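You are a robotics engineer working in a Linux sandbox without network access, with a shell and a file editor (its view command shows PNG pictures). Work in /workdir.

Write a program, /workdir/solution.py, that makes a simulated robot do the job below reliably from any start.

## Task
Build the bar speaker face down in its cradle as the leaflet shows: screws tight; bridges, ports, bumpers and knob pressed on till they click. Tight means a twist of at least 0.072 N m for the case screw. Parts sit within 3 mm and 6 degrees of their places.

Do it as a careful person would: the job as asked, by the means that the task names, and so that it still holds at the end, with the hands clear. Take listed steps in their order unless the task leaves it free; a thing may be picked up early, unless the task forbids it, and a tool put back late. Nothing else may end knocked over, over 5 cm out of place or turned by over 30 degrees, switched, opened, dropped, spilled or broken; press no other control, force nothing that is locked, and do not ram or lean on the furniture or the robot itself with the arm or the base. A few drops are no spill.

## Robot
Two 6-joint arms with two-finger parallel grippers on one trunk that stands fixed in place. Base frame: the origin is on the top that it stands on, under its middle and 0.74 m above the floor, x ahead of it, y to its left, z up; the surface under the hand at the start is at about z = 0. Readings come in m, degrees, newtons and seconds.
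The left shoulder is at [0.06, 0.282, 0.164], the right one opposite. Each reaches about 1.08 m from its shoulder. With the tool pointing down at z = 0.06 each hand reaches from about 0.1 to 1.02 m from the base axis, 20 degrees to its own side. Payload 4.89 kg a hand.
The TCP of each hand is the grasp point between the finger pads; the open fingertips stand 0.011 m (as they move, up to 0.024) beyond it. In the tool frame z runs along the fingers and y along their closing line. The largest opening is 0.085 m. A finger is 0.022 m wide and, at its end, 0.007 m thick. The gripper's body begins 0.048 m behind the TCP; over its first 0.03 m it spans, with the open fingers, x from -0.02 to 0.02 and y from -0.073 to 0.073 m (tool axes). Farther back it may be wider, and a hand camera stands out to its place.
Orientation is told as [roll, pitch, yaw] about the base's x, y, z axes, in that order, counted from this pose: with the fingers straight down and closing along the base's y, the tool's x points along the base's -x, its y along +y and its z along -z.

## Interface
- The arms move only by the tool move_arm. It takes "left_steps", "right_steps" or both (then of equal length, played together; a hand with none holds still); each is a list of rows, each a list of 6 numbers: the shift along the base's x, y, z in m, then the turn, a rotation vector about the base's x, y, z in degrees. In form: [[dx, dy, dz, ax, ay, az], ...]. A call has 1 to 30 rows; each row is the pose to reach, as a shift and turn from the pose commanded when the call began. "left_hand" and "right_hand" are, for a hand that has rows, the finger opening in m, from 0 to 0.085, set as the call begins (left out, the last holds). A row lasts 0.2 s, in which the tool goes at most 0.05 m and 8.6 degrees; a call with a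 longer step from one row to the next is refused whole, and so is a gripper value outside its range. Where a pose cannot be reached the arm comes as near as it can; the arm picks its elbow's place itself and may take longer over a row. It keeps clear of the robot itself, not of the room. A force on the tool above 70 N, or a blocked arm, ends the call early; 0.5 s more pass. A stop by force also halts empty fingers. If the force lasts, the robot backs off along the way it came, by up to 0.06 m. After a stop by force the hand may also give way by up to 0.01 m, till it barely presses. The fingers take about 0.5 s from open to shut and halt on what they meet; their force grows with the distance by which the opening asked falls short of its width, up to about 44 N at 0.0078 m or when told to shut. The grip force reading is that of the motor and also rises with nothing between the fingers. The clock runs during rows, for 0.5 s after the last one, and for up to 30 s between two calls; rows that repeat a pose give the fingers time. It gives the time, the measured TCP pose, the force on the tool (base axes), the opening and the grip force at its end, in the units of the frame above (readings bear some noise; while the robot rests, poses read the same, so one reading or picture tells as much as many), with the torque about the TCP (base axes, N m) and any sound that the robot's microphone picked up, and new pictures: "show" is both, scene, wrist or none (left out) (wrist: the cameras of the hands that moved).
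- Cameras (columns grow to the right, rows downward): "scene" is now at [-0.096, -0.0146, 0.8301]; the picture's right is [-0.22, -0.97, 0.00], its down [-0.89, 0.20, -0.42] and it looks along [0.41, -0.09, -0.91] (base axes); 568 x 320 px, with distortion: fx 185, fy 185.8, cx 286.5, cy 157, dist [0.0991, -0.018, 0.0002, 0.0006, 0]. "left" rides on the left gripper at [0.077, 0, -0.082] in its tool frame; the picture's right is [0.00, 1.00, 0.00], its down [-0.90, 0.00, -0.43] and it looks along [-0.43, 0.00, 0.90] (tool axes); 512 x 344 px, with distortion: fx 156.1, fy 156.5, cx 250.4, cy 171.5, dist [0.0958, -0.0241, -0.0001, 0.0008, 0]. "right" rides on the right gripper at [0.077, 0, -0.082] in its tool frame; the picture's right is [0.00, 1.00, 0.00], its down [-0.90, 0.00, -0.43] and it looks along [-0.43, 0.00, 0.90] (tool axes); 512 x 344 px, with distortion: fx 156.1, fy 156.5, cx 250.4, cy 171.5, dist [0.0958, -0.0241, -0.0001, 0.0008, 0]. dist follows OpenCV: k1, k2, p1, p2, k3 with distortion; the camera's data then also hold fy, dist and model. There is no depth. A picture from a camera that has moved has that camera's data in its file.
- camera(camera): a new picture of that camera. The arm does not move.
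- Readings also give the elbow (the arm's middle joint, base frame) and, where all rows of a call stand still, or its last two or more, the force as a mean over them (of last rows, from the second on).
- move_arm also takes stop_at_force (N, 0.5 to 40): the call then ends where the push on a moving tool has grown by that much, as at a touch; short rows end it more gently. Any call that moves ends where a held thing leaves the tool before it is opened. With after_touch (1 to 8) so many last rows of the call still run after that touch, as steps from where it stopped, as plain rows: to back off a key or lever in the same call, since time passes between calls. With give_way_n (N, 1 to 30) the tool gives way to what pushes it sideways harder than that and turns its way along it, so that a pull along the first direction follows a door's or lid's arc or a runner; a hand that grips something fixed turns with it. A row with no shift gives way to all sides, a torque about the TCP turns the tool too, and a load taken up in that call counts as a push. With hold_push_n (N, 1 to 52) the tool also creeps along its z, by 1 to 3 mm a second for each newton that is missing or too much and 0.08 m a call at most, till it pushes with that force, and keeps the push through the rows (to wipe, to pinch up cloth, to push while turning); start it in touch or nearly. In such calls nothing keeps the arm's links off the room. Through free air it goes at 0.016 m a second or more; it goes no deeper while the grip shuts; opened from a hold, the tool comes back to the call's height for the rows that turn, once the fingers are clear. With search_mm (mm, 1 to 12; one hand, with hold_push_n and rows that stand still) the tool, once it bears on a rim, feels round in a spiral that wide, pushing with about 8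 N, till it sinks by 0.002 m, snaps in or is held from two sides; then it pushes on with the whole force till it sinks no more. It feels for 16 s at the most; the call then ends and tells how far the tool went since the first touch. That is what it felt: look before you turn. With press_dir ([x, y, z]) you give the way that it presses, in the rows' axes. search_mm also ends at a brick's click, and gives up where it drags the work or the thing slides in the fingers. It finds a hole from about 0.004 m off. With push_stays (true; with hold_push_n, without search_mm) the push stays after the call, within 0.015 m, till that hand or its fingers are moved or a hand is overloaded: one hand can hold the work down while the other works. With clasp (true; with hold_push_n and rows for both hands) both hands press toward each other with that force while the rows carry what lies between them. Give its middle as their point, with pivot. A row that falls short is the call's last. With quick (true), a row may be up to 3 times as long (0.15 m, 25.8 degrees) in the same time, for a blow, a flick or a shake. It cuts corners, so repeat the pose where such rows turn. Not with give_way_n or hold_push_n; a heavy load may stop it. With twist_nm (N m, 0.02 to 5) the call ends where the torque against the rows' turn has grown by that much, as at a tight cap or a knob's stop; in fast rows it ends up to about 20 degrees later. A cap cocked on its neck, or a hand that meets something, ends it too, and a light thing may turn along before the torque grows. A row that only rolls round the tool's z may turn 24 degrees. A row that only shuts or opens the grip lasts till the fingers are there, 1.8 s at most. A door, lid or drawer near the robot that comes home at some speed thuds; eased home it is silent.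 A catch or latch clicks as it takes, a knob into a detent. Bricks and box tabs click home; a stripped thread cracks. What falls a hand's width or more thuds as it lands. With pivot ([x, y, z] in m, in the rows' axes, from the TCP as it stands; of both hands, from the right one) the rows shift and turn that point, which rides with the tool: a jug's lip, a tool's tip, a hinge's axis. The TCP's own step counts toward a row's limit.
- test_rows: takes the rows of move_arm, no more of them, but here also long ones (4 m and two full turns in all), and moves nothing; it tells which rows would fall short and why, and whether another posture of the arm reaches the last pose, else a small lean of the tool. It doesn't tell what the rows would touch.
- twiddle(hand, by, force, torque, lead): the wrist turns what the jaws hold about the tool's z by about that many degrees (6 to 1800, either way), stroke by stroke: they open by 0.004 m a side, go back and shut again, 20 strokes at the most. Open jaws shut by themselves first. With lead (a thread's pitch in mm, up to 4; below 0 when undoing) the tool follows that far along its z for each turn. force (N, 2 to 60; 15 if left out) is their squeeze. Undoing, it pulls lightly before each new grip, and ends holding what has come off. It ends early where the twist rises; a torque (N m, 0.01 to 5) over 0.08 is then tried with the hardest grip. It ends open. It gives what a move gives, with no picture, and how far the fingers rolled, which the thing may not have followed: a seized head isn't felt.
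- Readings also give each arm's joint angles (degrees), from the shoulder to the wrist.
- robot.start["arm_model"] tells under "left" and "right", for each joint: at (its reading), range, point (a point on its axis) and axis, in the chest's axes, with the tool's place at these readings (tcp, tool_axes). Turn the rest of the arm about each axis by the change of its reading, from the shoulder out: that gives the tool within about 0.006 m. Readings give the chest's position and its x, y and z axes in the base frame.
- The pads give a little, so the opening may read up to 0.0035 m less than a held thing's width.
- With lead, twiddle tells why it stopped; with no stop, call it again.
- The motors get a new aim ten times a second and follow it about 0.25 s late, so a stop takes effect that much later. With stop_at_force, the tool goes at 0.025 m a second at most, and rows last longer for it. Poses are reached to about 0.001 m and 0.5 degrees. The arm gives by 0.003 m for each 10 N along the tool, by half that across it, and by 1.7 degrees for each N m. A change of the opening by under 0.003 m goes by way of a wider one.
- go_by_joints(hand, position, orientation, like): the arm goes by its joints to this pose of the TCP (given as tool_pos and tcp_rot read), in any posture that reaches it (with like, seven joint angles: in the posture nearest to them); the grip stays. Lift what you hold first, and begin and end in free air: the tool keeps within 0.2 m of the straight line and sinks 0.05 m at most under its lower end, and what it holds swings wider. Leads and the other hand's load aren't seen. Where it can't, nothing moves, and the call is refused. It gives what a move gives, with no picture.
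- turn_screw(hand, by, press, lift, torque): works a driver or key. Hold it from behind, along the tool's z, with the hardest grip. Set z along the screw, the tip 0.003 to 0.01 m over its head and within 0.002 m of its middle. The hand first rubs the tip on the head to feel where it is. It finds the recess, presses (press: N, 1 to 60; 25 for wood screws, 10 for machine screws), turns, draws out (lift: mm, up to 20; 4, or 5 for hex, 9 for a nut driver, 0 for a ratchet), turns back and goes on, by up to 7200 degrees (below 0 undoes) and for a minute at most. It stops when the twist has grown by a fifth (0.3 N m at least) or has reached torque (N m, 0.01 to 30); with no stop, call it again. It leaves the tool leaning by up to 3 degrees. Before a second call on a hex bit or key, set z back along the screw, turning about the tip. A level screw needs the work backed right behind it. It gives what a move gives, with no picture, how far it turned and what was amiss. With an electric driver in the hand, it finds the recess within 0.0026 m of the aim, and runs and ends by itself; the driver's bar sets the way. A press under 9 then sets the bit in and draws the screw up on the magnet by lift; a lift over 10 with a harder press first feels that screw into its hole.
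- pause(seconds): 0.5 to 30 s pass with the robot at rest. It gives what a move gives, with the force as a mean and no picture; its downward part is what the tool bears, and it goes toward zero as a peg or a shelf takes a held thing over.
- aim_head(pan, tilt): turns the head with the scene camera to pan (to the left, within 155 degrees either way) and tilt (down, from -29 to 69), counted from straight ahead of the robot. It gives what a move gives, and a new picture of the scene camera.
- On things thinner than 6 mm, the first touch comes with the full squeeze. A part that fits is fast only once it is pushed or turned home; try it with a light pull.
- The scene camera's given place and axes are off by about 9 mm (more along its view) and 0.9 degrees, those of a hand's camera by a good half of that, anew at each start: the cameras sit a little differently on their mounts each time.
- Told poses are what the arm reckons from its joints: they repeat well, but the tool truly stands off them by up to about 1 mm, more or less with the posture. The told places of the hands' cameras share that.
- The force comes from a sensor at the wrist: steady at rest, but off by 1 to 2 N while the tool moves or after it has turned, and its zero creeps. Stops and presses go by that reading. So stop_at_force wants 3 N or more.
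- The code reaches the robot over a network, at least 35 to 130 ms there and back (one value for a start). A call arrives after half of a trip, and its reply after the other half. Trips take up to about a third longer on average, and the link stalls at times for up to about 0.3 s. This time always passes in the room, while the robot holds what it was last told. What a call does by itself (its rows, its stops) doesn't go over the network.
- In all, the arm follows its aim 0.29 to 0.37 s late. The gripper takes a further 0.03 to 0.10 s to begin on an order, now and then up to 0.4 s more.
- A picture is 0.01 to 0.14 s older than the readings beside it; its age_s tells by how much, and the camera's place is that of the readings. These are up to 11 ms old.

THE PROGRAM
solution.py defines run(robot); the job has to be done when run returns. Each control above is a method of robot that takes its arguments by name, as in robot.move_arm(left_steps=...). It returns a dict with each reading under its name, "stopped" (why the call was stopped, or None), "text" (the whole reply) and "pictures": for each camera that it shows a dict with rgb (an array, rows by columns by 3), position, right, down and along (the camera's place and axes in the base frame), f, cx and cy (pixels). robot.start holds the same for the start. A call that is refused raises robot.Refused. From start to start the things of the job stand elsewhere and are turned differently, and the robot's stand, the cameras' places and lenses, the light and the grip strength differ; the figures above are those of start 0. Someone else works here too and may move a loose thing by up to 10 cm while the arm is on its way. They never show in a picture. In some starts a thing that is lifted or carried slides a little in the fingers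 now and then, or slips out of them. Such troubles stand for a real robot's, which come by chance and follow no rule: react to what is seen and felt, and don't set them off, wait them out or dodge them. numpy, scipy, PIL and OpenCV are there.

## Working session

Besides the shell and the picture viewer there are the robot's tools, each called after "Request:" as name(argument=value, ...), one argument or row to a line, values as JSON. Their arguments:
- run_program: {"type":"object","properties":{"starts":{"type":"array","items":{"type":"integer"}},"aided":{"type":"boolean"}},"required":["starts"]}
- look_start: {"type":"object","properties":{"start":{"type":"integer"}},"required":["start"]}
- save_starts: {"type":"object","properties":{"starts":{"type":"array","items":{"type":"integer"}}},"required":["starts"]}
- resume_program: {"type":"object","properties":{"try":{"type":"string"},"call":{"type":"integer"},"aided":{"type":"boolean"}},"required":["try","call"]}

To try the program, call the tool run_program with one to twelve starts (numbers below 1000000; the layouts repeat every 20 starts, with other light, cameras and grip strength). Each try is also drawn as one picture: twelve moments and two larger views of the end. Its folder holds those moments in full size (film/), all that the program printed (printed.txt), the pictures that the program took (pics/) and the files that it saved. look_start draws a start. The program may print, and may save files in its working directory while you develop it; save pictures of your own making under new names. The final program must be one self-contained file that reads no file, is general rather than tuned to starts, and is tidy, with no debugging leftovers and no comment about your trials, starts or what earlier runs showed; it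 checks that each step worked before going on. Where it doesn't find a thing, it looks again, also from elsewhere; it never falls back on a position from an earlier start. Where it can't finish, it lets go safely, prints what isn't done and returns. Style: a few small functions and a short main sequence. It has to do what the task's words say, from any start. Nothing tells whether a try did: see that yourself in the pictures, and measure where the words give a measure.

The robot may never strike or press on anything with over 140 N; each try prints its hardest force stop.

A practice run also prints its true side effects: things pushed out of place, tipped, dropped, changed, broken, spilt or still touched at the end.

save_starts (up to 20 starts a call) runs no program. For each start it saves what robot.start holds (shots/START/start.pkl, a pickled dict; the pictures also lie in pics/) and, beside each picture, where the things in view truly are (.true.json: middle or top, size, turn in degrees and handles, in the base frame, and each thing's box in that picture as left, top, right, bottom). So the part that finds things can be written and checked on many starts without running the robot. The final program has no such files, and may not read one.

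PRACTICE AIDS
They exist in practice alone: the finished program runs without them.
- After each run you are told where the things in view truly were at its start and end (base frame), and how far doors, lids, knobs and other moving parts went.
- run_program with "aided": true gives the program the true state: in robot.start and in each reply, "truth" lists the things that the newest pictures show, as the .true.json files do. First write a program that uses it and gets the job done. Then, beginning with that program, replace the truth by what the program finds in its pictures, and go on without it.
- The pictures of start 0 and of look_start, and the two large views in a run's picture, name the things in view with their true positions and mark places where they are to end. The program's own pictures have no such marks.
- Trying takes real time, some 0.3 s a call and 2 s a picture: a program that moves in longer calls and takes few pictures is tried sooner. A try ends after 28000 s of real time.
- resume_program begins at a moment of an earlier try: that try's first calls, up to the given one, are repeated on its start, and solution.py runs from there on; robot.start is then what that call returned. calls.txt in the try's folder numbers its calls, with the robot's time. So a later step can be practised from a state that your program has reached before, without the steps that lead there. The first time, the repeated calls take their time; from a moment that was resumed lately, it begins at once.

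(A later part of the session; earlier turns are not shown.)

View /workdir/v/a.png

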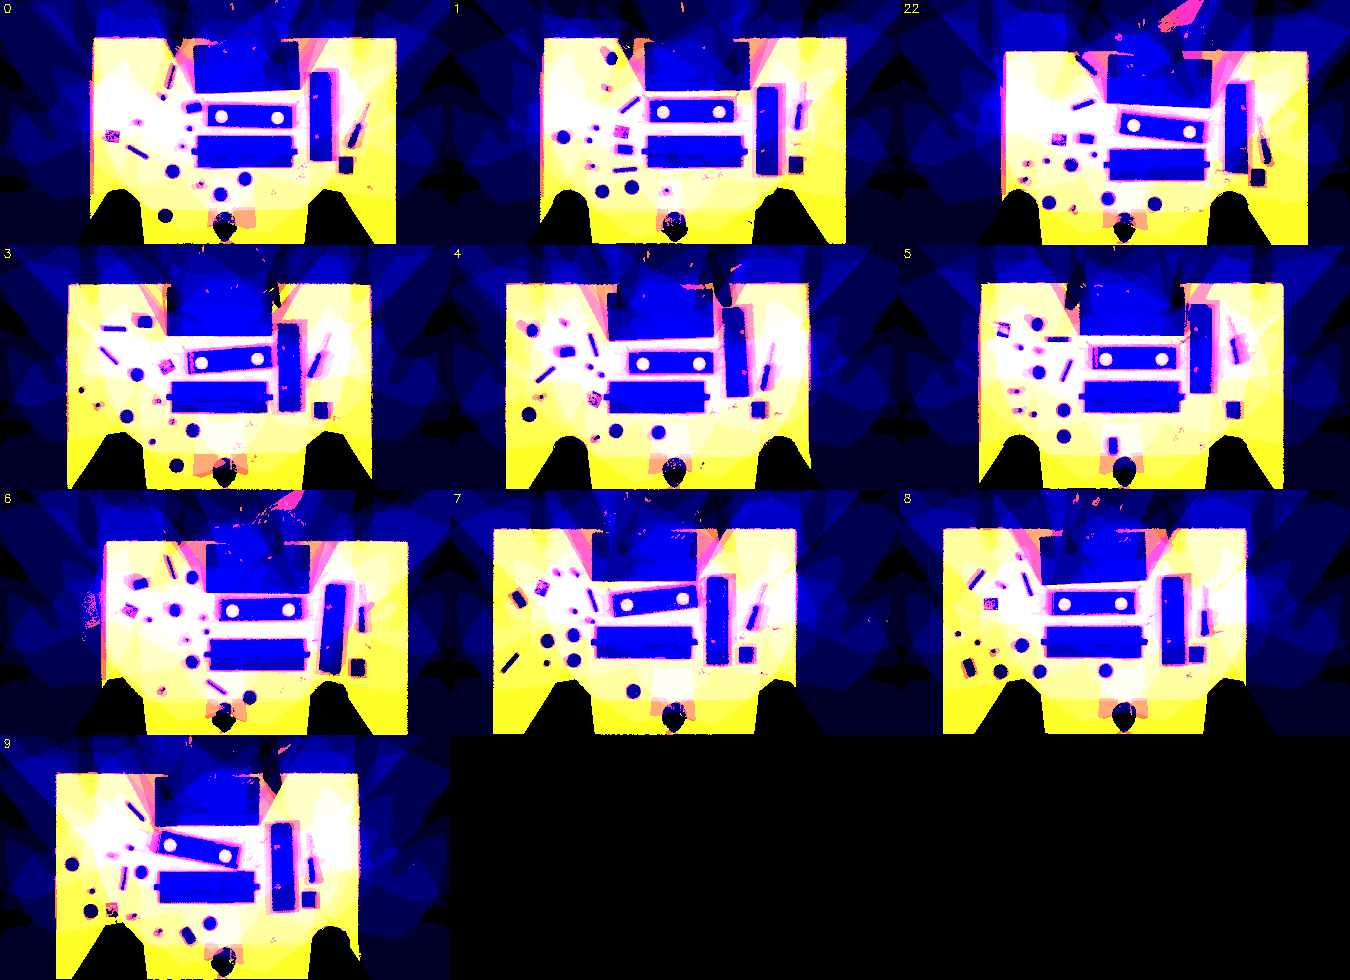

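```bash
cd /workdir && ls . src dev tools && cat src/10_geometry.py src/20_kinds.py
```

```text
.:
dev
pics
runs
shots
solution.py
src
start0
tools
v

dev:
base.py
cal0.pkl
cal10.pkl
cal8.pkl
e1.py
e2.py
e3.py
e4.py
e5.py
e6.py
e7.py
e8.py
hook.py
x0.pkl

src:
10_geometry.py
20_kinds.py
30_view.py
35_find.py
40_arm.py

tools:
cv.py
d.py
ef.py
last.sh
log.sh
mont.py
t1.py
t2.py
t3.py
t4.py
t5.py
t6.py
t7.py
t8.py
t9.py
"""Builds the bar speaker in its cradle, in the order of the leaflet.

Lengths are in mm, angles in degrees, and poses are 4 x 4 matrices in the base frame.
"""
import itertools
from collections import namedtuple
from dataclasses import dataclass, field
from functools import cached_property

import cv2
import numpy as np
from scipy.ndimage import gaussian_filter1d
from scipy.spatial.transform import Rotation

cv2.setNumThreads(1)


class Trouble(Exception):
    """A step did not work out."""


# ---------------------------------------------------------------- geometry

def frame(x=0.0, y=0.0, z=0.0, roll=0.0, pitch=0.0, yaw=0.0):
    pose = np.eye(4)
    pose[:3, :3] = Rotation.from_euler("xyz", [roll, pitch, yaw], degrees=True).as_matrix()
    pose[:3, 3] = x, y, z
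    return pose


def angles(pose):
    """Roll, pitch and yaw."""
    return np.degrees([np.arctan2(pose[2, 1], pose[2, 2]), -np.arcsin(np.clip(pose[2, 0], -1, 1)),
                       np.arctan2(pose[1, 0], pose[0, 0])])


def tilt(pose):
    return np.degrees(np.arccos(np.clip(pose[2, 2], -1, 1)))


def wrap(angle, period=360):
    return (angle + period / 2) % period - period / 2


def raised(pose, height):
    return frame(z=height) @ pose


def at_height(pose, z):
    return raised(pose, z - pose[2, 3])


def turned(pose, yaw):
    """Turned about the upright through its origin."""
    return frame(*pose[:3, 3], yaw=yaw) @ frame(*-pose[:3, 3]) @ pose


def apply(pose, points):
    return np.asarray(points, float) @ pose[:3, :3].T + pose[:3, 3]


def apart(a, b):
    """Level distance between two poses."""
    return np.linalg.norm(a[:2, 3] - b[:2, 3])


def unit(vectors):
    return vectors / (np.linalg.norm(vectors, axis=-1, keepdims=True) + 1e-12)


inverse = np.linalg.inv

# An upright box, or a cylinder of diameter `length` where there is no width.
Solid = namedtuple("Solid", "x y bottom top length width", defaults=[None])


def grown(s, by):
    return Solid(s.x, s.y, s.bottom - by, s.top + by, s.length + 2 * by, s.width and s.width + 2 * by)


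def distance(solids, points):
    """Roughly how far the points are from the nearest solid; below zero inside it."""
    nearest = np.full(points.shape[:-1], np.inf)
    for s in solids:
        x, y, z = points[..., 0] - s.x, points[..., 1] - s.y, points[..., 2]
        if s.width is None:
            side = np.hypot(x, y) - s.length / 2
        else:
            side = np.maximum(abs(x) - s.length / 2, abs(y) - s.width / 2)
        nearest = np.minimum(nearest, np.maximum(side, np.maximum(s.bottom - z, z - s.top)))
    return nearest


def pierced(solids, points, eye, behind=False):
    """Whether a solid lies on the way from each point to the eye, or also behind the point."""
    rays = eye - points + 1e-9
    hit = np.zeros(len(points), bool)
    for s in solids:
        origins = points - (s.x, s.y, (s.bottom + s.top) / 2)
        half = np.array([s.length, s.width or s.length, s.top - s.bottom]) / 2
        low, high = (-half - origins) / rays, (half - origins) / rays
        enter, leave = np.minimum(low, high).max(1), np.maximum(low, high).min(1)
        if s.width is None:
            square = np.sum(rays[:, :2] ** 2, 1)
            middle = -np.sum(origins[:, :2] * rays[:, :2], 1) / square
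            chord = np.sqrt(np.maximum(middle ** 2 - (np.sum(origins[:, :2] ** 2, 1) - half[0] ** 2) / square, 0))
            enter, leave = np.maximum(enter, middle - chord), np.minimum(leave, middle + chord)
        hit |= (leave > enter) & (enter < 1) & (behind | (leave > 0))
    return hit


# Edges are rows of a point and its tangent.

def line(a, b):
    a, b = np.array(a, float), np.array(b, float)
    count = int(2 * np.sqrt(np.linalg.norm(b - a))) + 1
    return np.c_[a + (np.arange(count)[:, None] + 0.5) / count * (b - a), np.tile(unit(b - a), (count, 1))]


def ring(x, y, z, diameter):
    a = np.linspace(0, 2 * np.pi, int(np.clip(diameter, 10, 24)) * 2, endpoint=False)
    return np.c_[x + diameter / 2 * np.cos(a), y + diameter / 2 * np.sin(a), z + 0 * a, -np.sin(a), np.cos(a), 0 * a]


def corners(x, y, length, width):
    return [(x + i * length / 2, y + j * width / 2) for i, j in ((-1, -1), (1, -1), (1, 1), (-1, 1))]


def rectangle(x, y, z, length, width):
    points = [(*corner, z) for corner in corners(x, y, length, width)]
    return [line(points[i - 1], points[i]) for i in range(4)]


def edges_of(s, eye):
    """The edges of a solid, for a cylinder with the two sides that bound it as the eye sees it."""
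    if s.width is None:
        centre = np.array([s.x, s.y])
        toward = eye[:2] - centre
        spread = np.arccos(min(1, s.length / 2 / (np.linalg.norm(toward) + 1e-9)))
        feet = [centre + s.length / 2 * np.array([np.cos(a), np.sin(a)])
                for a in np.arctan2(toward[1], toward[0]) + np.array([-spread, spread])]
        level = [ring(s.x, s.y, z, s.length) for z in (s.bottom, s.top)]
    else:
        feet = corners(s.x, s.y, s.length, s.width)
        level = rectangle(s.x, s.y, s.bottom, s.length, s.width) + rectangle(s.x, s.y, s.top, s.length, s.width)
    return level + [line((*foot, s.bottom), (*foot, s.top)) for foot in feet]


def skeleton(solids):
    """Points along the edges of the solids."""
    return np.vstack([edge[:, :3] for s in solids for edge in edges_of(s, np.array([1e4, 0, 0]))])


def normals(edges, eye):
    """Across the edges and across the line of sight."""
    return unit(np.cross(edges[:, 3:], eye - edges[:, :3]))


def silhouette(solids, eye):
    """Points on the outline that the eye sees, and their outward normals."""
    edges = np.vstack([edge for s in solids for edge in edges_of(s, eye)])
    edges = edges[abs(np.sum(edges[:, 3:] * unit(eye - edges[:, :3]), 1)) < 0.95]
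    points, across = edges[:, :3], normals(edges, eye)
    inner, outer = (pierced(solids, points + side * 0.1 * across, eye, behind=True) for side in (-1, 1))
    return points[inner != outer], (across * np.where(inner, 1, -1)[:, None])[inner != outer]


# ---------------------------------------------------------------- the things
# Each has its origin under its middle and stands as it is built in.

MAT, GREEN, ORANGE, BLUE, WOOD, DARK, GREY, HIDDEN = range(8)

# Where the fingertips go, the hand's yaw and the width between the pads.
Grip = namedtuple("Grip", "x y tip yaw width")


@dataclass(eq=False)
class Kind:
    name: str
    body: list
    outline: list = ()      # solids whose silhouette shows well
    marks: list = ()        # other edges that show well
    vague: list = ()        # solids around whatever spoils those edges
    spots: tuple = ()       # points that differ in colour from a second set of points
    colours: tuple = (GREY,)
    shade: float = 0.3      # how much brightness counts against hue at its edges
    period: int = 0         # the turn after which it looks the same; 0 if it is round
    grips: list = ()


@dataclass(eq=False)
class Thing:
    kind: Kind
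    pose: np.ndarray


def rings(places, z, diameter):
    return [ring(x, y, z, diameter) for x, y in places]


def dots(edges):
    return np.vstack(edges)[:, :3]


def cell_ribs(*rows):
    return dots([line((a, side * y, 6.5), (b, side * y, 6.5))
                 for a, b in ((-51, -47), (-13, -6)) for y in rows for side in (-1, 1)])


DRIVER_PLACES = [(-112, 0), (112, 0)]
SCREW_PLACES = corners(0, 0, 320.8, 70.4)
PORT_PLACES = [(-78, 25), (78, 25)]
BUMPER_PLACES = [(-123, 0), (123, 0)]
KNOB_PLACE = (48, -12)

CRADLE_PLATE = Solid(0, 0, 0, 11.3, 379, 124)
CRADLE_FITTINGS = [Solid(x, y, 11, 35, 44, 15) for x, y in corners(0, 0, 240, 106)] + [
    s for side in (-1, 1) for s in (Solid(178 * side, 0, 11, 35, 15, 44), Solid(202 * side, 0, 0, 9, 26, 28))]
CRADLE = Kind("cradle", [CRADLE_PLATE] + CRADLE_FITTINGS, [CRADLE_PLATE], vague=CRADLE_FITTINGS, period=180)

LEAFLET = Kind("leaflet", [Solid(0, 0.15 * z, z, z + 22, 420, 193 - 0.72 * z) for z in range(0, 264, 22)],
               marks=[line((-210, -96.5, 1), (210, -96.5, 1))] + [line((x, -96, 0), (x, 39, 265)) for x in (-210, 210)],
               period=360)

POSTS = [Solid(x, y, 0, 43, 11) for x, y in SCREW_PLACES] + [Solid(x, 0, 0, 39, 8) for x in (-152, -72, 72, 152)]
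WALLS = [s for side in (-1, 1) for s in (Solid(0, 43.7 * side, 0, 23.4, 340, 2.6), Solid(168.7 * side, 0, 0, 23.4, 2.6, 90))]
HOUSING = Kind("front housing", WALLS + POSTS, [Solid(0, 0, 0.4, 23.4, 339.7, 90)], rings(DRIVER_PLACES, 1, 47.1),
               vague=[grown(s, 1) for s in POSTS], spots=(cell_ribs(20.4), cell_ribs(12, 28)), period=360,
               grips=[Grip(0, y, 8, 0, 2.7) for y in (-43.7, 43.7)])

SHELL_BOX, HUMP = Solid(0, 0, 0.4, 22.3, 339.8, 89.7), Solid(-16, 0, 22, 38, 57, 40)
SHELL = Kind("rear shell", [SHELL_BOX, HUMP], [SHELL_BOX],
             rings(PORT_PLACES, 22.1, 18.8) + rings([KNOB_PLACE], 22.1, 10.2) + rings(SCREW_PLACES, 22.1, 5.1),
             vague=[HUMP], spots=(dots(rings(PORT_PLACES, 22, 10)), dots(rings(PORT_PLACES, 22, 30))), period=360,
             grips=[Grip(-5, 0, 24.5, 0, 40)])

MESH = Kind("mesh disc", [Solid(0, 0, 0, 6, 55)], marks=[ring(0, 0, 6, 55.4)], grips=[Grip(0, 0, 1.5, 0, 55)])

DRIVER = Kind("driver", [Solid(0, 0, 0, 6, 55), Solid(0, 0, 6, 22, 36), Solid(0, 0, 22, 24, 33.9)],
              marks=[ring(0, 0, 24, 33.9), ring(0, 0, 6, 55)],
              spots=(dots([ring(0, 0, 18.5, 36.5)]), dots([ring(0, 0, 24, 20)])), grips=[Grip(0, 0, 14, 0, 36)])

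BRIDGE = Kind("bridge", [Solid(0, 0, 0, 8, 94, 16)], marks=rectangle(0, 0, 8, 94, 16.1) + rings([(-40, 0), (40, 0)], 8, 5),
              period=180, grips=[Grip(0, 0, 2, 0, 16)])

BOARD_FITTINGS = [Solid(-11, 6, 1, 17.6, 18, 20), Solid(10, -12, 1, 14, 14, 14), Solid(10, -12, 14, 48, 6)]
BOARD = Kind("sound board", [Solid(0, 0, 0, 1.6, 48, 58)] + BOARD_FITTINGS,
             marks=rectangle(0, 0, 1.6, 48, 58) + [ring(10, -12, 48, 6)], vague=[grown(s, 1.5) for s in BOARD_FITTINGS[:2]],
             spots=(dots([ring(-11, 6, 17.6, 10)]), dots([ring(10, -12, 14, 10)])), colours=(GREEN,), period=360,
             grips=[Grip(-12, 6, 8, 0, 20)])

CELL = Kind("cell pack", [Solid(0, 0, 0, 19, 65, 37)], [Solid(0, 0, 5, 15.4, 63.4, 36)],
            vague=[Solid(x, y, 0, 19, 8) for x, y in corners(0, 0, 63, 36)], colours=(BLUE,), period=180,
            grips=[Grip(0, 0, 5, 0, 37)])

SCREW = Kind("screw", [Solid(0, 0, 0, 16, 4), Solid(0, 0, 16, 20, 8.6)], marks=[ring(0, 0, 19.8, 8.2)], shade=0.1,
             grips=[Grip(0, 0, 15.2, 0, 9)])

BUMPER_BODY = [Solid(0, 0, 0, 6, 18.4), Solid(0, 0, 6, 11, 19.2), Solid(0, 0, 11, 12, 17)]
BUMPER = Kind("bumper", BUMPER_BODY, BUMPER_BODY, colours=(ORANGE,), grips=[Grip(0, 0, 3, 0, 20)])

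PORT_BODY = [Solid(0, 0, 0, 14, 17), Solid(0, 0, 14, 22, 26.3)]
PORT = Kind("port", PORT_BODY, PORT_BODY, [ring(0, 0, 22, 13.8)], colours=(DARK, GREY),
            spots=(dots([ring(0, 0, 22, 9)]), dots([ring(0, 0, 22, 20)])), grips=[Grip(0, 0, 15.5, 0, 27)])

KNOB = Kind("knob", [Solid(0, 0, 0, 14, 26), Solid(0, 0, 14, 15, 24.2)], marks=[ring(0, 0, 14.8, 24.2)],
            grips=[Grip(0, 0, 4, 0, 26)])

SMALL_PARTS = [MESH, DRIVER, BRIDGE, BOARD, CELL, BUMPER, PORT, KNOB]
```

```bash
cd /workdir && cat src/30_view.py src/35_find.py src/40_arm.py
```

```text
# ---------------------------------------------------------------- pictures

def fingertip(gap):
    """How far the fingertips stand beyond the TCP."""
    return np.interp(gap, [0, 20, 40, 55, 70, 85], [24.3, 24.3, 22.9, 20.6, 16.8, 11.0])


def gripper_solids(gap):
    tip = -fingertip(gap)
    solids = [Solid(0, 0, tip + 58, 100, 40, 120 + gap * 0.3)]
    for side in (-1, 1):
        solids += [Solid(0, side * (gap / 2 + 4), tip, tip + 38, 22, 8),
                   Solid(0, side * (gap / 2 + 12), tip + 38, tip + 58, 30, 32)]
    return solids


def sample(image, pixels):
    pixels = np.asarray(pixels, np.float32)
    flat = pixels.reshape(len(pixels), -1, 2)
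    values = cv2.remap(image, flat, None, cv2.INTER_CUBIC, borderMode=cv2.BORDER_REPLICATE)
    return values.reshape(pixels.shape[:-1] + image.shape[2:])


class View:
    """A picture of a hand camera, with where that camera and its hand were."""

    def __init__(self, picture, mount, hand, gap):
        self.rgb = np.asarray(picture["rgb"], np.float32)
        self.focus = np.array([picture["f"], picture["fy"]])
        self.centre = np.array([picture["cx"], picture["cy"]])
        self.distortion = np.array(picture["dist"], float)
        u, _, v = np.linalg.svd(np.array([picture["right"], picture["down"], picture["along"]]).T)
        self.told = frame(*np.array(picture["position"]) * 1000)
        self.told[:3, :3] = u @ v
        self.pose, self.hand, self.gap = self.told @ mount, hand, gap

    @property
    def eye(self):
        return self.pose[:3, 3]

    def project(self, points):
        local = (points - self.eye) @ self.pose[:3, :3]
        depth = np.maximum(local[..., 2], 1e-3)
        x, y = local[..., 0] / depth, local[..., 1] / depth
        k1, k2, p1, p2, k3 = self.distortion
        r = np.minimum(x * x + y * y, 3.5)
        gain = 1 + r * (k1 + r * (k2 + r * k3)) + 2 * np.clip(p1 * y + p2 * x, -0.1, 0.1)
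        return np.clip(np.stack([x * gain + p2 * r, y * gain + p1 * r], -1) * self.focus + self.centre, -3e3, 3e3)

    def on_level(self, pixels, z):
        """Where the rays of these pixels meet the height z."""
        flat = cv2.undistortPointsIter((np.reshape(pixels, (-1, 1, 2)) - self.centre) / self.focus, np.eye(3),
                                       self.distortion, None, None, (cv2.TERM_CRITERIA_COUNT, 20, 0))[:, 0]
        rays = np.c_[flat, np.ones(len(flat))] @ self.pose[:3, :3].T
        return self.eye + rays * (z - self.eye[2]) / np.minimum(rays[:, 2:], -0.01)

    @cached_property
    def clear(self):
        """The part of the picture that is off its rim and not covered by the gripper."""
        rows, columns = np.indices(self.rgb.shape[:2])
        mask = np.uint8(np.hypot(columns - self.centre[0], rows - self.centre[1]) < 1.62 * self.focus[0])
        for solid in gripper_solids(self.gap):
            pixels = self.project(apply(self.hand, skeleton([solid])))
            cv2.fillConvexPoly(mask, cv2.convexHull(np.int32(pixels.round())), 0)
        return cv2.erode(mask, np.ones((5, 5)), borderValue=0) > 0

    @cached_property
    def mat_colour(self):
        r, g, b = np.moveaxis(self.rgb[::4, ::4], -1, 0)
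        green = self.rgb[::4, ::4][(g > 1.08 * r) & (g > 1.03 * b) & (g > 50)]
        return np.median(green, 0) if len(green) else np.full(3, 128.0)

    @cached_property
    def tones(self):
        """How green, how warm and how light each pixel is, with the mat as the measure."""
        r, g, b = np.moveaxis(cv2.GaussianBlur(self.rgb, (0, 0), 0.9) / self.mat_colour * (135, 165, 140), -1, 0)
        total = r + g + b
        return np.float32([(2 * g - r - b) / (total + 45), (r - b) / (total + 45), total / 440])

    @cached_property
    def colours(self):
        green, warm, light = self.tones
        return np.select([~self.clear, warm < -0.22, (warm > 0.25) & (abs(green + 0.11) < 0.08), warm > 0.09,
                          light < 0.26, green > 0.18, green < 0.07],
                         [HIDDEN, BLUE, ORANGE, WOOD, DARK, GREEN, GREY], MAT).astype(np.uint8)

    def under(self, image, points):
        """What an image of the picture's size holds at these points."""
        columns, rows = np.clip(self.project(points).round(), 0, np.array(image.shape[1::-1]) - 1).astype(int).T
        return image[rows.T, columns.T]

    def sees(self, points):
        return self.under(self.clear, points)

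    def across(self, points, outward):
        """The pixels of edge points, and the directions across the edges in the picture."""
        pixels = self.project(points)
        along = self.project(points + 0.1 * unit(np.cross(self.eye - points, outward))) - pixels
        return pixels, unit(np.c_[-along[:, 1], along[:, 0]])

    def find_edges(self, points, outward, reach, shade=0.3):
        """The clearest edge within reach of each point: its pixel, its normal and its contrast."""
        pixels, normal = self.across(points, outward)
        steps = np.arange(-reach - 2, reach + 2.1, 0.25)
        lines = pixels[:, None] + steps[:, None] * normal[:, None]
        sideways = (normal[:, ::-1] * (0.8, -0.8))[:, None]
        colours = sum(sample(self.rgb, lines + k * sideways) for k in (-1, 0, 1)) / 3
        mat = unit(self.mat_colour)
        colours = 2 * (colours - (1 - shade) * (colours @ mat)[..., None] * mat)
        slope = 4 * np.linalg.norm(gaussian_filter1d(colours, 2.4, axis=1, order=1), axis=2)[:, 7:-7]
        before, here, after = slope[:, :-2], slope[:, 1:-1], slope[:, 2:]
        peaks = here * ((here >= before) & (here >= after))
        best = np.arange(len(points)), np.argmax(peaks * (1 - 0.6 * (steps[8:-8] / reach) ** 2), 1)
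        offset = steps[8:-8][best[1]] + np.clip((before - after)[best] / np.minimum(before - 2 * here + after, -1e-6)[best], -1, 1) / 8
        return pixels + offset[:, None] * normal, normal, peaks[best]


def exposed(kind, pose, points, view):
    """Which of these points of a thing the view shows."""
    eye = apply(inverse(pose), view.eye)
    return view.sees(apply(pose, points)) & ~pierced([grown(s, -0.3) for s in kind.body], points, eye)


def covered(things, points, eye, behind=False):
    """Which points lie behind one of the things."""
    hidden = np.zeros(len(points), bool)
    for thing in things:
        back = inverse(thing.pose)
        hidden |= pierced([grown(s, 1) for s in thing.kind.body], apply(back, points), apply(back, eye), behind)
    return hidden


def seen_edges(kind, pose, view, others=()):
    """Points on the edges of a thing that the view shows, and their normals, in the thing's frame."""
    eye = apply(inverse(pose), view.eye)
    points, outward = silhouette(kind.outline, eye) if kind.outline else np.empty((2, 0, 3))
    if kind.marks:
        marks = np.vstack(kind.marks)
        marks = marks[exposed(kind, pose, marks[:, :3], view)]
        points, outward = np.vstack([points, marks[:, :3]]), np.vstack([outward, normals(marks, eye)])
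    there = apply(pose, points)
    seen = view.sees(there) & ~pierced(kind.vague, points, eye, behind=True) & ~covered(others, there, view.eye)
    return points[seen], outward[seen]


Fit = namedtuple("Fit", "pose values support count")


def fit(kind, place, spread, views, reaches=(5, 3, 1.5), others=()):
    """Lays a thing on the edges in the views. place(values) gives its pose; the values start at 0 +- spread."""
    values, spread = np.zeros(len(spread)), np.array(spread, float)
    for reach in reaches:
        pose, matches = place(values), []
        for view in views:
            points, outward = seen_edges(kind, pose, view, others)
            if len(points):
                matches.append((view, points, *view.find_edges(apply(pose, points), outward @ pose[:3, :3].T, reach, kind.shade)))
        if not matches:
            return Fit(pose, values, 0.0, 0)

        def misses(trial):
            there = place(trial)
            return np.concatenate([np.sum((view.project(apply(there, points)) - pixels) * normal, 1)
                                   for view, points, pixels, normal, _ in matches])

        contrast = np.concatenate([match[-1] for match in matches])
        trust = contrast ** 2 / (contrast ** 2 + 6 ** 2)
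        miss, change = misses(values), np.zeros(len(values))
        slopes = np.array([(misses(values + 0.01 * step) - miss) / 0.01 for step in np.eye(len(values))]).T
        for scale in np.geomspace(reach, reach / 5, 8):
            weighted = slopes.T * trust / (1 + ((miss + slopes @ change) / scale) ** 2)
            change = -np.linalg.solve(weighted @ slopes + np.diag(0.3 / spread ** 2), weighted @ miss + 0.3 * values / spread ** 2)
        values = values + change
    support = np.mean((abs(miss + slopes @ change) < 0.7) * trust)
    return Fit(place(values), values, support, len(miss))


def fit_level(kind, pose, views, reaches=(5, 3, 1.5), others=()):
    """Fits a thing that stands at a known height."""
    return fit(kind, lambda v: frame(v[0], v[1]) @ turned(pose, v[2]), [5, 5, 5], views, reaches, others)


# ---------------------------------------------------------------- finding things

CELL_SIZE = 4.0
BENCH = np.stack(np.meshgrid(np.arange(-80, 900, CELL_SIZE), np.arange(-900, 900, CELL_SIZE), [0.0], indexing="ij"), -1)[:, :, 0]

Sighting = namedtuple("Sighting", "score kind pose")


def spot_contrast(kind, pose, views):
    """How clearly the spots show that tell this kind, or this end of it, from another."""
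    contrasts = []
    for view in views:
        spot, plain = (points[exposed(kind, pose, points, view)] for points in kind.spots)
        if len(spot) > 5 and len(plain) > 5:
            spot, plain = (sample(view.rgb, view.project(apply(pose, points))).mean(0) for points in (spot, plain))
            difference = spot - plain
            contrasts.append(np.linalg.norm(3 * difference - 2 * difference.mean()) / np.linalg.norm(spot + plain))
    return np.mean(contrasts) if contrasts else 0.0


def best_sighting(guesses, views, reaches=(5, 3, 1.5)):
    """Of the guessed kinds and poses, the one that fits best."""
    best = Sighting(0.0, None, None)
    for kind, pose in guesses:
        found = fit_level(kind, pose, views, reaches)
        bonus = np.clip(5 * spot_contrast(kind, found.pose, views) - 0.4, -0.3, 0.3) if kind.spots else 0
        if found.support > 0.4 and found.support + bonus > best.score:
            best = Sighting(found.support + bonus, kind, found.pose)
    return best


def area_and_middle(pixels):
    moments = cv2.moments(cv2.convexHull(np.float32(pixels)))
    return moments["m00"], np.array([moments["m10"], moments["m01"]]) / max(moments["m00"], 1e-6)


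def blobs(view):
    """The pixels of each patch that stands free on the mat."""
    wood = cv2.dilate(cv2.erode(np.uint8(view.colours == WOOD), np.ones((13, 13))), np.ones((17, 17))) > 0
    mask = cv2.morphologyEx(np.uint8((view.colours != MAT) & ~wood), cv2.MORPH_CLOSE, np.ones((3, 3)))
    count, labels, sizes, _ = cv2.connectedComponentsWithStats(cv2.morphologyEx(mask, cv2.MORPH_OPEN, np.ones((3, 3))))
    for label in range(1, count):
        if 25 < sizes[label, cv2.CC_STAT_AREA] < 9000:
            blob = labels == label
            around = view.colours[(cv2.dilate(np.uint8(blob), np.ones((5, 5))) > 0) & ~blob]
            if np.mean(around == MAT) > 0.6:
                yield np.argwhere(blob)[:, ::-1]


def guesses_for(blob, view):
    """The kinds and poses that would give a patch of this colour and size."""
    area, middle = area_and_middle(blob)
    _, size, yaw = cv2.minAreaRect(np.float32(view.on_level(blob, 4)[:, :2]))
    yaw += 90 * (size[1] > size[0])
    place = view.on_level(middle, 8)[0]
    for kind in SMALL_PARTS:
        if np.isin(view.colours[blob[:, 1], blob[:, 0]], kind.colours).mean() > (0.15 if kind is BOARD else 0.35):
            for turn in range(0, 360, 30) if kind.period == 360 else [0]:
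                pose = frame(*place[:2], yaw=yaw + turn)
                expected, expected_middle = area_and_middle(view.project(apply(pose, skeleton(kind.body[:3]))))
                if 0.5 < area / expected < 1.7:
                    yield kind, frame(*place - view.on_level(expected_middle, 8)[0]) @ pose


def find_small_parts(views):
    sightings = []
    for view in views:
        for blob in blobs(view):
            score, kind, pose = best_sighting(guesses_for(blob, view), [view])
            if score > 0.55:
                sightings.append(Sighting(score / np.sum((pose[:3, 3] - view.eye) ** 2), kind, pose))
    things = []
    while sightings:
        best = max(sightings, key=lambda s: s.score + sum(
            o.score for o in sightings if o.kind is s.kind and apart(o.pose, s.pose) < 6))
        things.append(Thing(best.kind, best.pose))
        sightings = [s for s in sightings if distance(best.kind.body, apply(inverse(best.pose), s.pose[:3, 3])) > 8]
    return things


def screw_evidence(place, view, others):
    """How much less green than the mat around it the head of a screw at this place looks."""
    head = np.r_[place, 19]
    around = dots([ring(*head, 22)])
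    around = around[unit(around - head)[:, :2] @ unit(view.eye[:2] - place) < 0.8]
    around = around[view.sees(around) & ~covered(others, around, view.eye, behind=True)]
    if len(around) < 14 or np.linalg.norm(head - view.eye) > 420 or covered(others, head[None], view.eye, behind=True)[0]:
        return None
    green = view.tones[0]
    return np.percentile(view.under(green, around), 10) - view.under(green, dots([ring(*head, 3)])).min()


def find_screws(views, others):
    """The standing screws, the clearest first."""
    sightings = []
    for view in views:
        green = cv2.GaussianBlur(view.tones[0], (0, 0), 1)
        dip = cv2.morphologyEx(green, cv2.MORPH_CLOSE, np.ones((15, 15))) - green
        on_mat = cv2.blur(np.float32(view.colours == MAT), (21, 21)) > 0.5
        for pixel in np.argwhere((dip > 0.025) & (green == cv2.erode(green, np.ones((5, 5)))) & on_mat & view.clear):
            place = view.on_level(pixel[::-1], 19)[0, :2]
            near = [t for t in others if distance(t.kind.body, apply(inverse(t.pose), np.r_[place, 10])) < 80]
            if (screw_evidence(place, view, near) or 0) > 0.02:
                evidence = [e for e in (screw_evidence(place, v, near) for v in views) if e is not None]
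                if np.median(evidence) > 0.015:
                    sightings.append(Sighting(np.sum(evidence) / (len(evidence) + 1), SCREW, frame(*place)))
    screws = []
    for sighting in sorted(sightings, key=lambda s: -s.score):
        if all(apart(sighting.pose, screw.pose) > 16 for screw in screws):
            screws.append(Thing(SCREW, sighting.pose))
            screws[-1].score = sighting.score
    return screws


def chart(views, colours, z=0.0):
    """For each cell of the bench, how many views show one of these colours there, and how many show the cell."""
    seen = np.array([view.under(view.colours, BENCH + (0, 0, z)) for view in views])
    return np.isin(seen, colours).sum(0), (seen != HIDDEN).sum(0)


def find_rectangles(share, length, width, count=3):
    """Where a rectangle best covers the high cells of a chart, with low cells around it."""
    reach = int(length / 2 / CELL_SIZE) + 8
    offsets = np.moveaxis(np.mgrid[-reach:reach + 1, -reach:reach + 1, :1], 0, -1)[:, :, 0] * CELL_SIZE
    yaws, scores = range(-90, 90, 4), []
    for yaw in yaws:
        outside = distance([Solid(0, 0, -99, 99, length, width)], apply(frame(yaw=-yaw), offsets))
        inner, rim = outside < 0, abs(outside - 6) < 6
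        scores.append(cv2.filter2D(np.float32(share), -1, inner / inner.sum() - 0.7 * rim / rim.sum(),
                                   borderType=cv2.BORDER_CONSTANT))
    best, turn = np.max(scores, 0), np.argmax(scores, 0)
    for _ in range(count):
        cell = np.unravel_index(np.argmax(best), best.shape)
        yield frame(*BENCH[cell], yaw=yaws[turn[cell]])
        best[np.linalg.norm(BENCH - BENCH[cell], axis=-1) < 100] = -9


def find_cradle(views):
    wood, seen = chart(views, [WOOD], 11)
    return next(find_rectangles((2 * wood - seen) / np.maximum(seen, 1), 379, 124))


def find_halves(views, on_mat):
    """The front housing and the rear shell, where they lie on the mat."""
    grey, seen = chart(views, [DARK, GREY], 14)
    places = list(find_rectangles(np.where(on_mat, (2 * grey - seen) / np.maximum(seen, 1), -1), 340, 90))
    for kind in (HOUSING, SHELL):
        best = max((best_sighting([(kind, pose), (kind, turned(pose, 180))], nearest_views(views, pose), (9, 6, 3, 1.5))
                    for pose in places), key=lambda s: s.score)
        if best.score > 0.6:
            yield Thing(kind, best.pose)


def find_leaflet(views, on_mat):
    """By its foot, a grey strip in every view."""
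    grey, seen = chart(views, [GREY])
    feet = find_rectangles(np.where(on_mat, (2 * grey - seen) / np.maximum(seen, 1), 0), 420, 193, 1)
    poses = [turned(pose, 180 * (pose[0, 1] < 0)) @ frame(y=shift) for pose in feet for shift in (-30, -15, 0, 15)]
    best = best_sighting([(LEAFLET, pose) for pose in poses], views, (9, 6, 3, 1.5))
    return Thing(LEAFLET, best.pose) if best.kind else None


def nearest_views(views, pose, count=5):
    views = [view for view in views if view.sees(pose[:3, 3])]
    return sorted(views, key=lambda view: np.linalg.norm(view.eye - pose[:3, 3]))[:count]


# ---------------------------------------------------------------- arms
# The hand's frame has its origin at the TCP, z up the fingers, y along their closing line and the camera at -x.

TRAVEL = 125.0          # height of the TCP at which hand and load clear all but the leaflet
CAMERA = np.array([-77.0, 0.0, 82.0])
WRIST = np.array([0.0, 0.0, 242.0])
SHOULDER_OFFSET = 134.0
NEAREST, FARTHEST = 235.0, 880.0    # of the wrist from the arm's own axis
TWIST_LIMIT = 165.0


class Arm:
    """One arm with its gripper and camera; both arms share one dict of the newest readings."""

    def __init__(self, robot, side, readings):
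        self.robot, self.side, self.readings = robot, side, readings
        self.sign = 1 if side == "left" else -1
        self.axis = np.array([60.0, self.sign * 420.0])
        self.mount = np.eye(4)

    def read(self, name):
        return np.array(self.readings[f"{self.side}_{name}"], float)

    @property
    def pose(self):
        return frame(*self.read("tool_pos") * 1000, *self.read("tcp_rot"))

    @property
    def gap(self):
        return float(self.read("finger_gap")) * 1000

    def span(self, pose):
        return apply(pose, WRIST)[:2] - self.axis

    def heading(self, pose):
        x, y = self.span(pose)
        return np.degrees(np.arctan2(y, x) + self.sign * np.arcsin(min(1, SHOULDER_OFFSET / np.hypot(x, y))))

    def twist(self, pose):
        """About how far the last joint is turned at this pose."""
        return wrap(angles(pose)[2] - self.heading(pose))

    def in_range(self, pose):
        return NEAREST <= np.linalg.norm(self.span(pose)) <= FARTHEST and abs(self.twist(pose)) < TWIST_LIMIT - 10

    def rows(self, poses):
        now = self.pose
        turns = Rotation.from_matrix([p[:3, :3] @ now[:3, :3].T for p in poses]).as_rotvec(degrees=True)
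        for before, turn in zip(turns, turns[1:]):
            if np.linalg.norm(turn - before) > 180:
                turn -= 360 * unit(turn)
        return np.c_[[(p[:3, 3] - now[:3, 3]) / 1000 for p in poses], turns].tolist()

    def play(self, poses, gap=None, **options):
        """One call of move_arm through these poses."""
        if gap is not None:
            options[f"{self.side}_hand"] = float(np.clip(gap, 0, 85)) / 1000
        reply = self.robot.move_arm(**{f"{self.side}_steps": self.rows(poses)}, **options)
        self.readings.update(reply)
        return reply

    def way(self, start, end, step=44.0):
        """Poses from start to end that keep off the arm's own axis and within the last joint's range."""
        a, b = (np.r_[p[:3, 3], angles(p)[:2], self.heading(p) + self.twist(p)] for p in (start, end))
        nearest = min(NEAREST + 30, *(np.linalg.norm(self.span(p)) for p in (start, end)))
        turn = np.hypot(np.linalg.norm(b[3:5] - a[3:5]), abs(b[5] - a[5]) + abs(b[3] - a[3]))
        count = int(max(np.linalg.norm(b[:3] - a[:3]) / step, turn / 8.0)) + 1
        while True:
            poses = [frame(*values) for values in np.linspace(a, b, count + 1)]
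            for pose in poses:
                span = self.span(pose)
                pose[:2, 3] += unit(span) * max(0, nearest - np.linalg.norm(span))
            if np.linalg.norm(np.diff([p[:3, 3] for p in poses], axis=0), axis=1).max() < 48:
                return poses[1:]
            count += 1

    def can_follow(self, poses):
        poses = poses[::-(len(poses) // 30 + 1)][::-1]
        return "fall short" not in self.robot.test_rows(**{f"{self.side}_steps": self.rows(poses)})["text"]

    def follow(self, poses, gap=None, rest=0):
        poses = poses + poses[-1:] * rest
        for first in range(0, len(poses), 30):
            reply = self.play(poses[first:first + 30], gap)
            if reply["stopped"] or "out of reach" in reply["text"]:
                raise Trouble(f"the {self.side} arm stopped: {reply['stopped'] or 'out of reach'}")

    def move(self, pose, gap=None, step=44.0, rest=0):
        self.follow(self.way(self.pose, pose, step), gap, rest)

    def look(self):
        picture = self.robot.camera(camera=self.side)["pictures"][self.side]
        return View(picture, self.mount, self.pose, self.gap)


def camera_at(x, y, z, yaw, pitch=0.0):
    """The hand's pose that puts its camera at this place."""
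    return frame(x, y, z, 0, pitch, yaw) @ frame(*-CAMERA)
```

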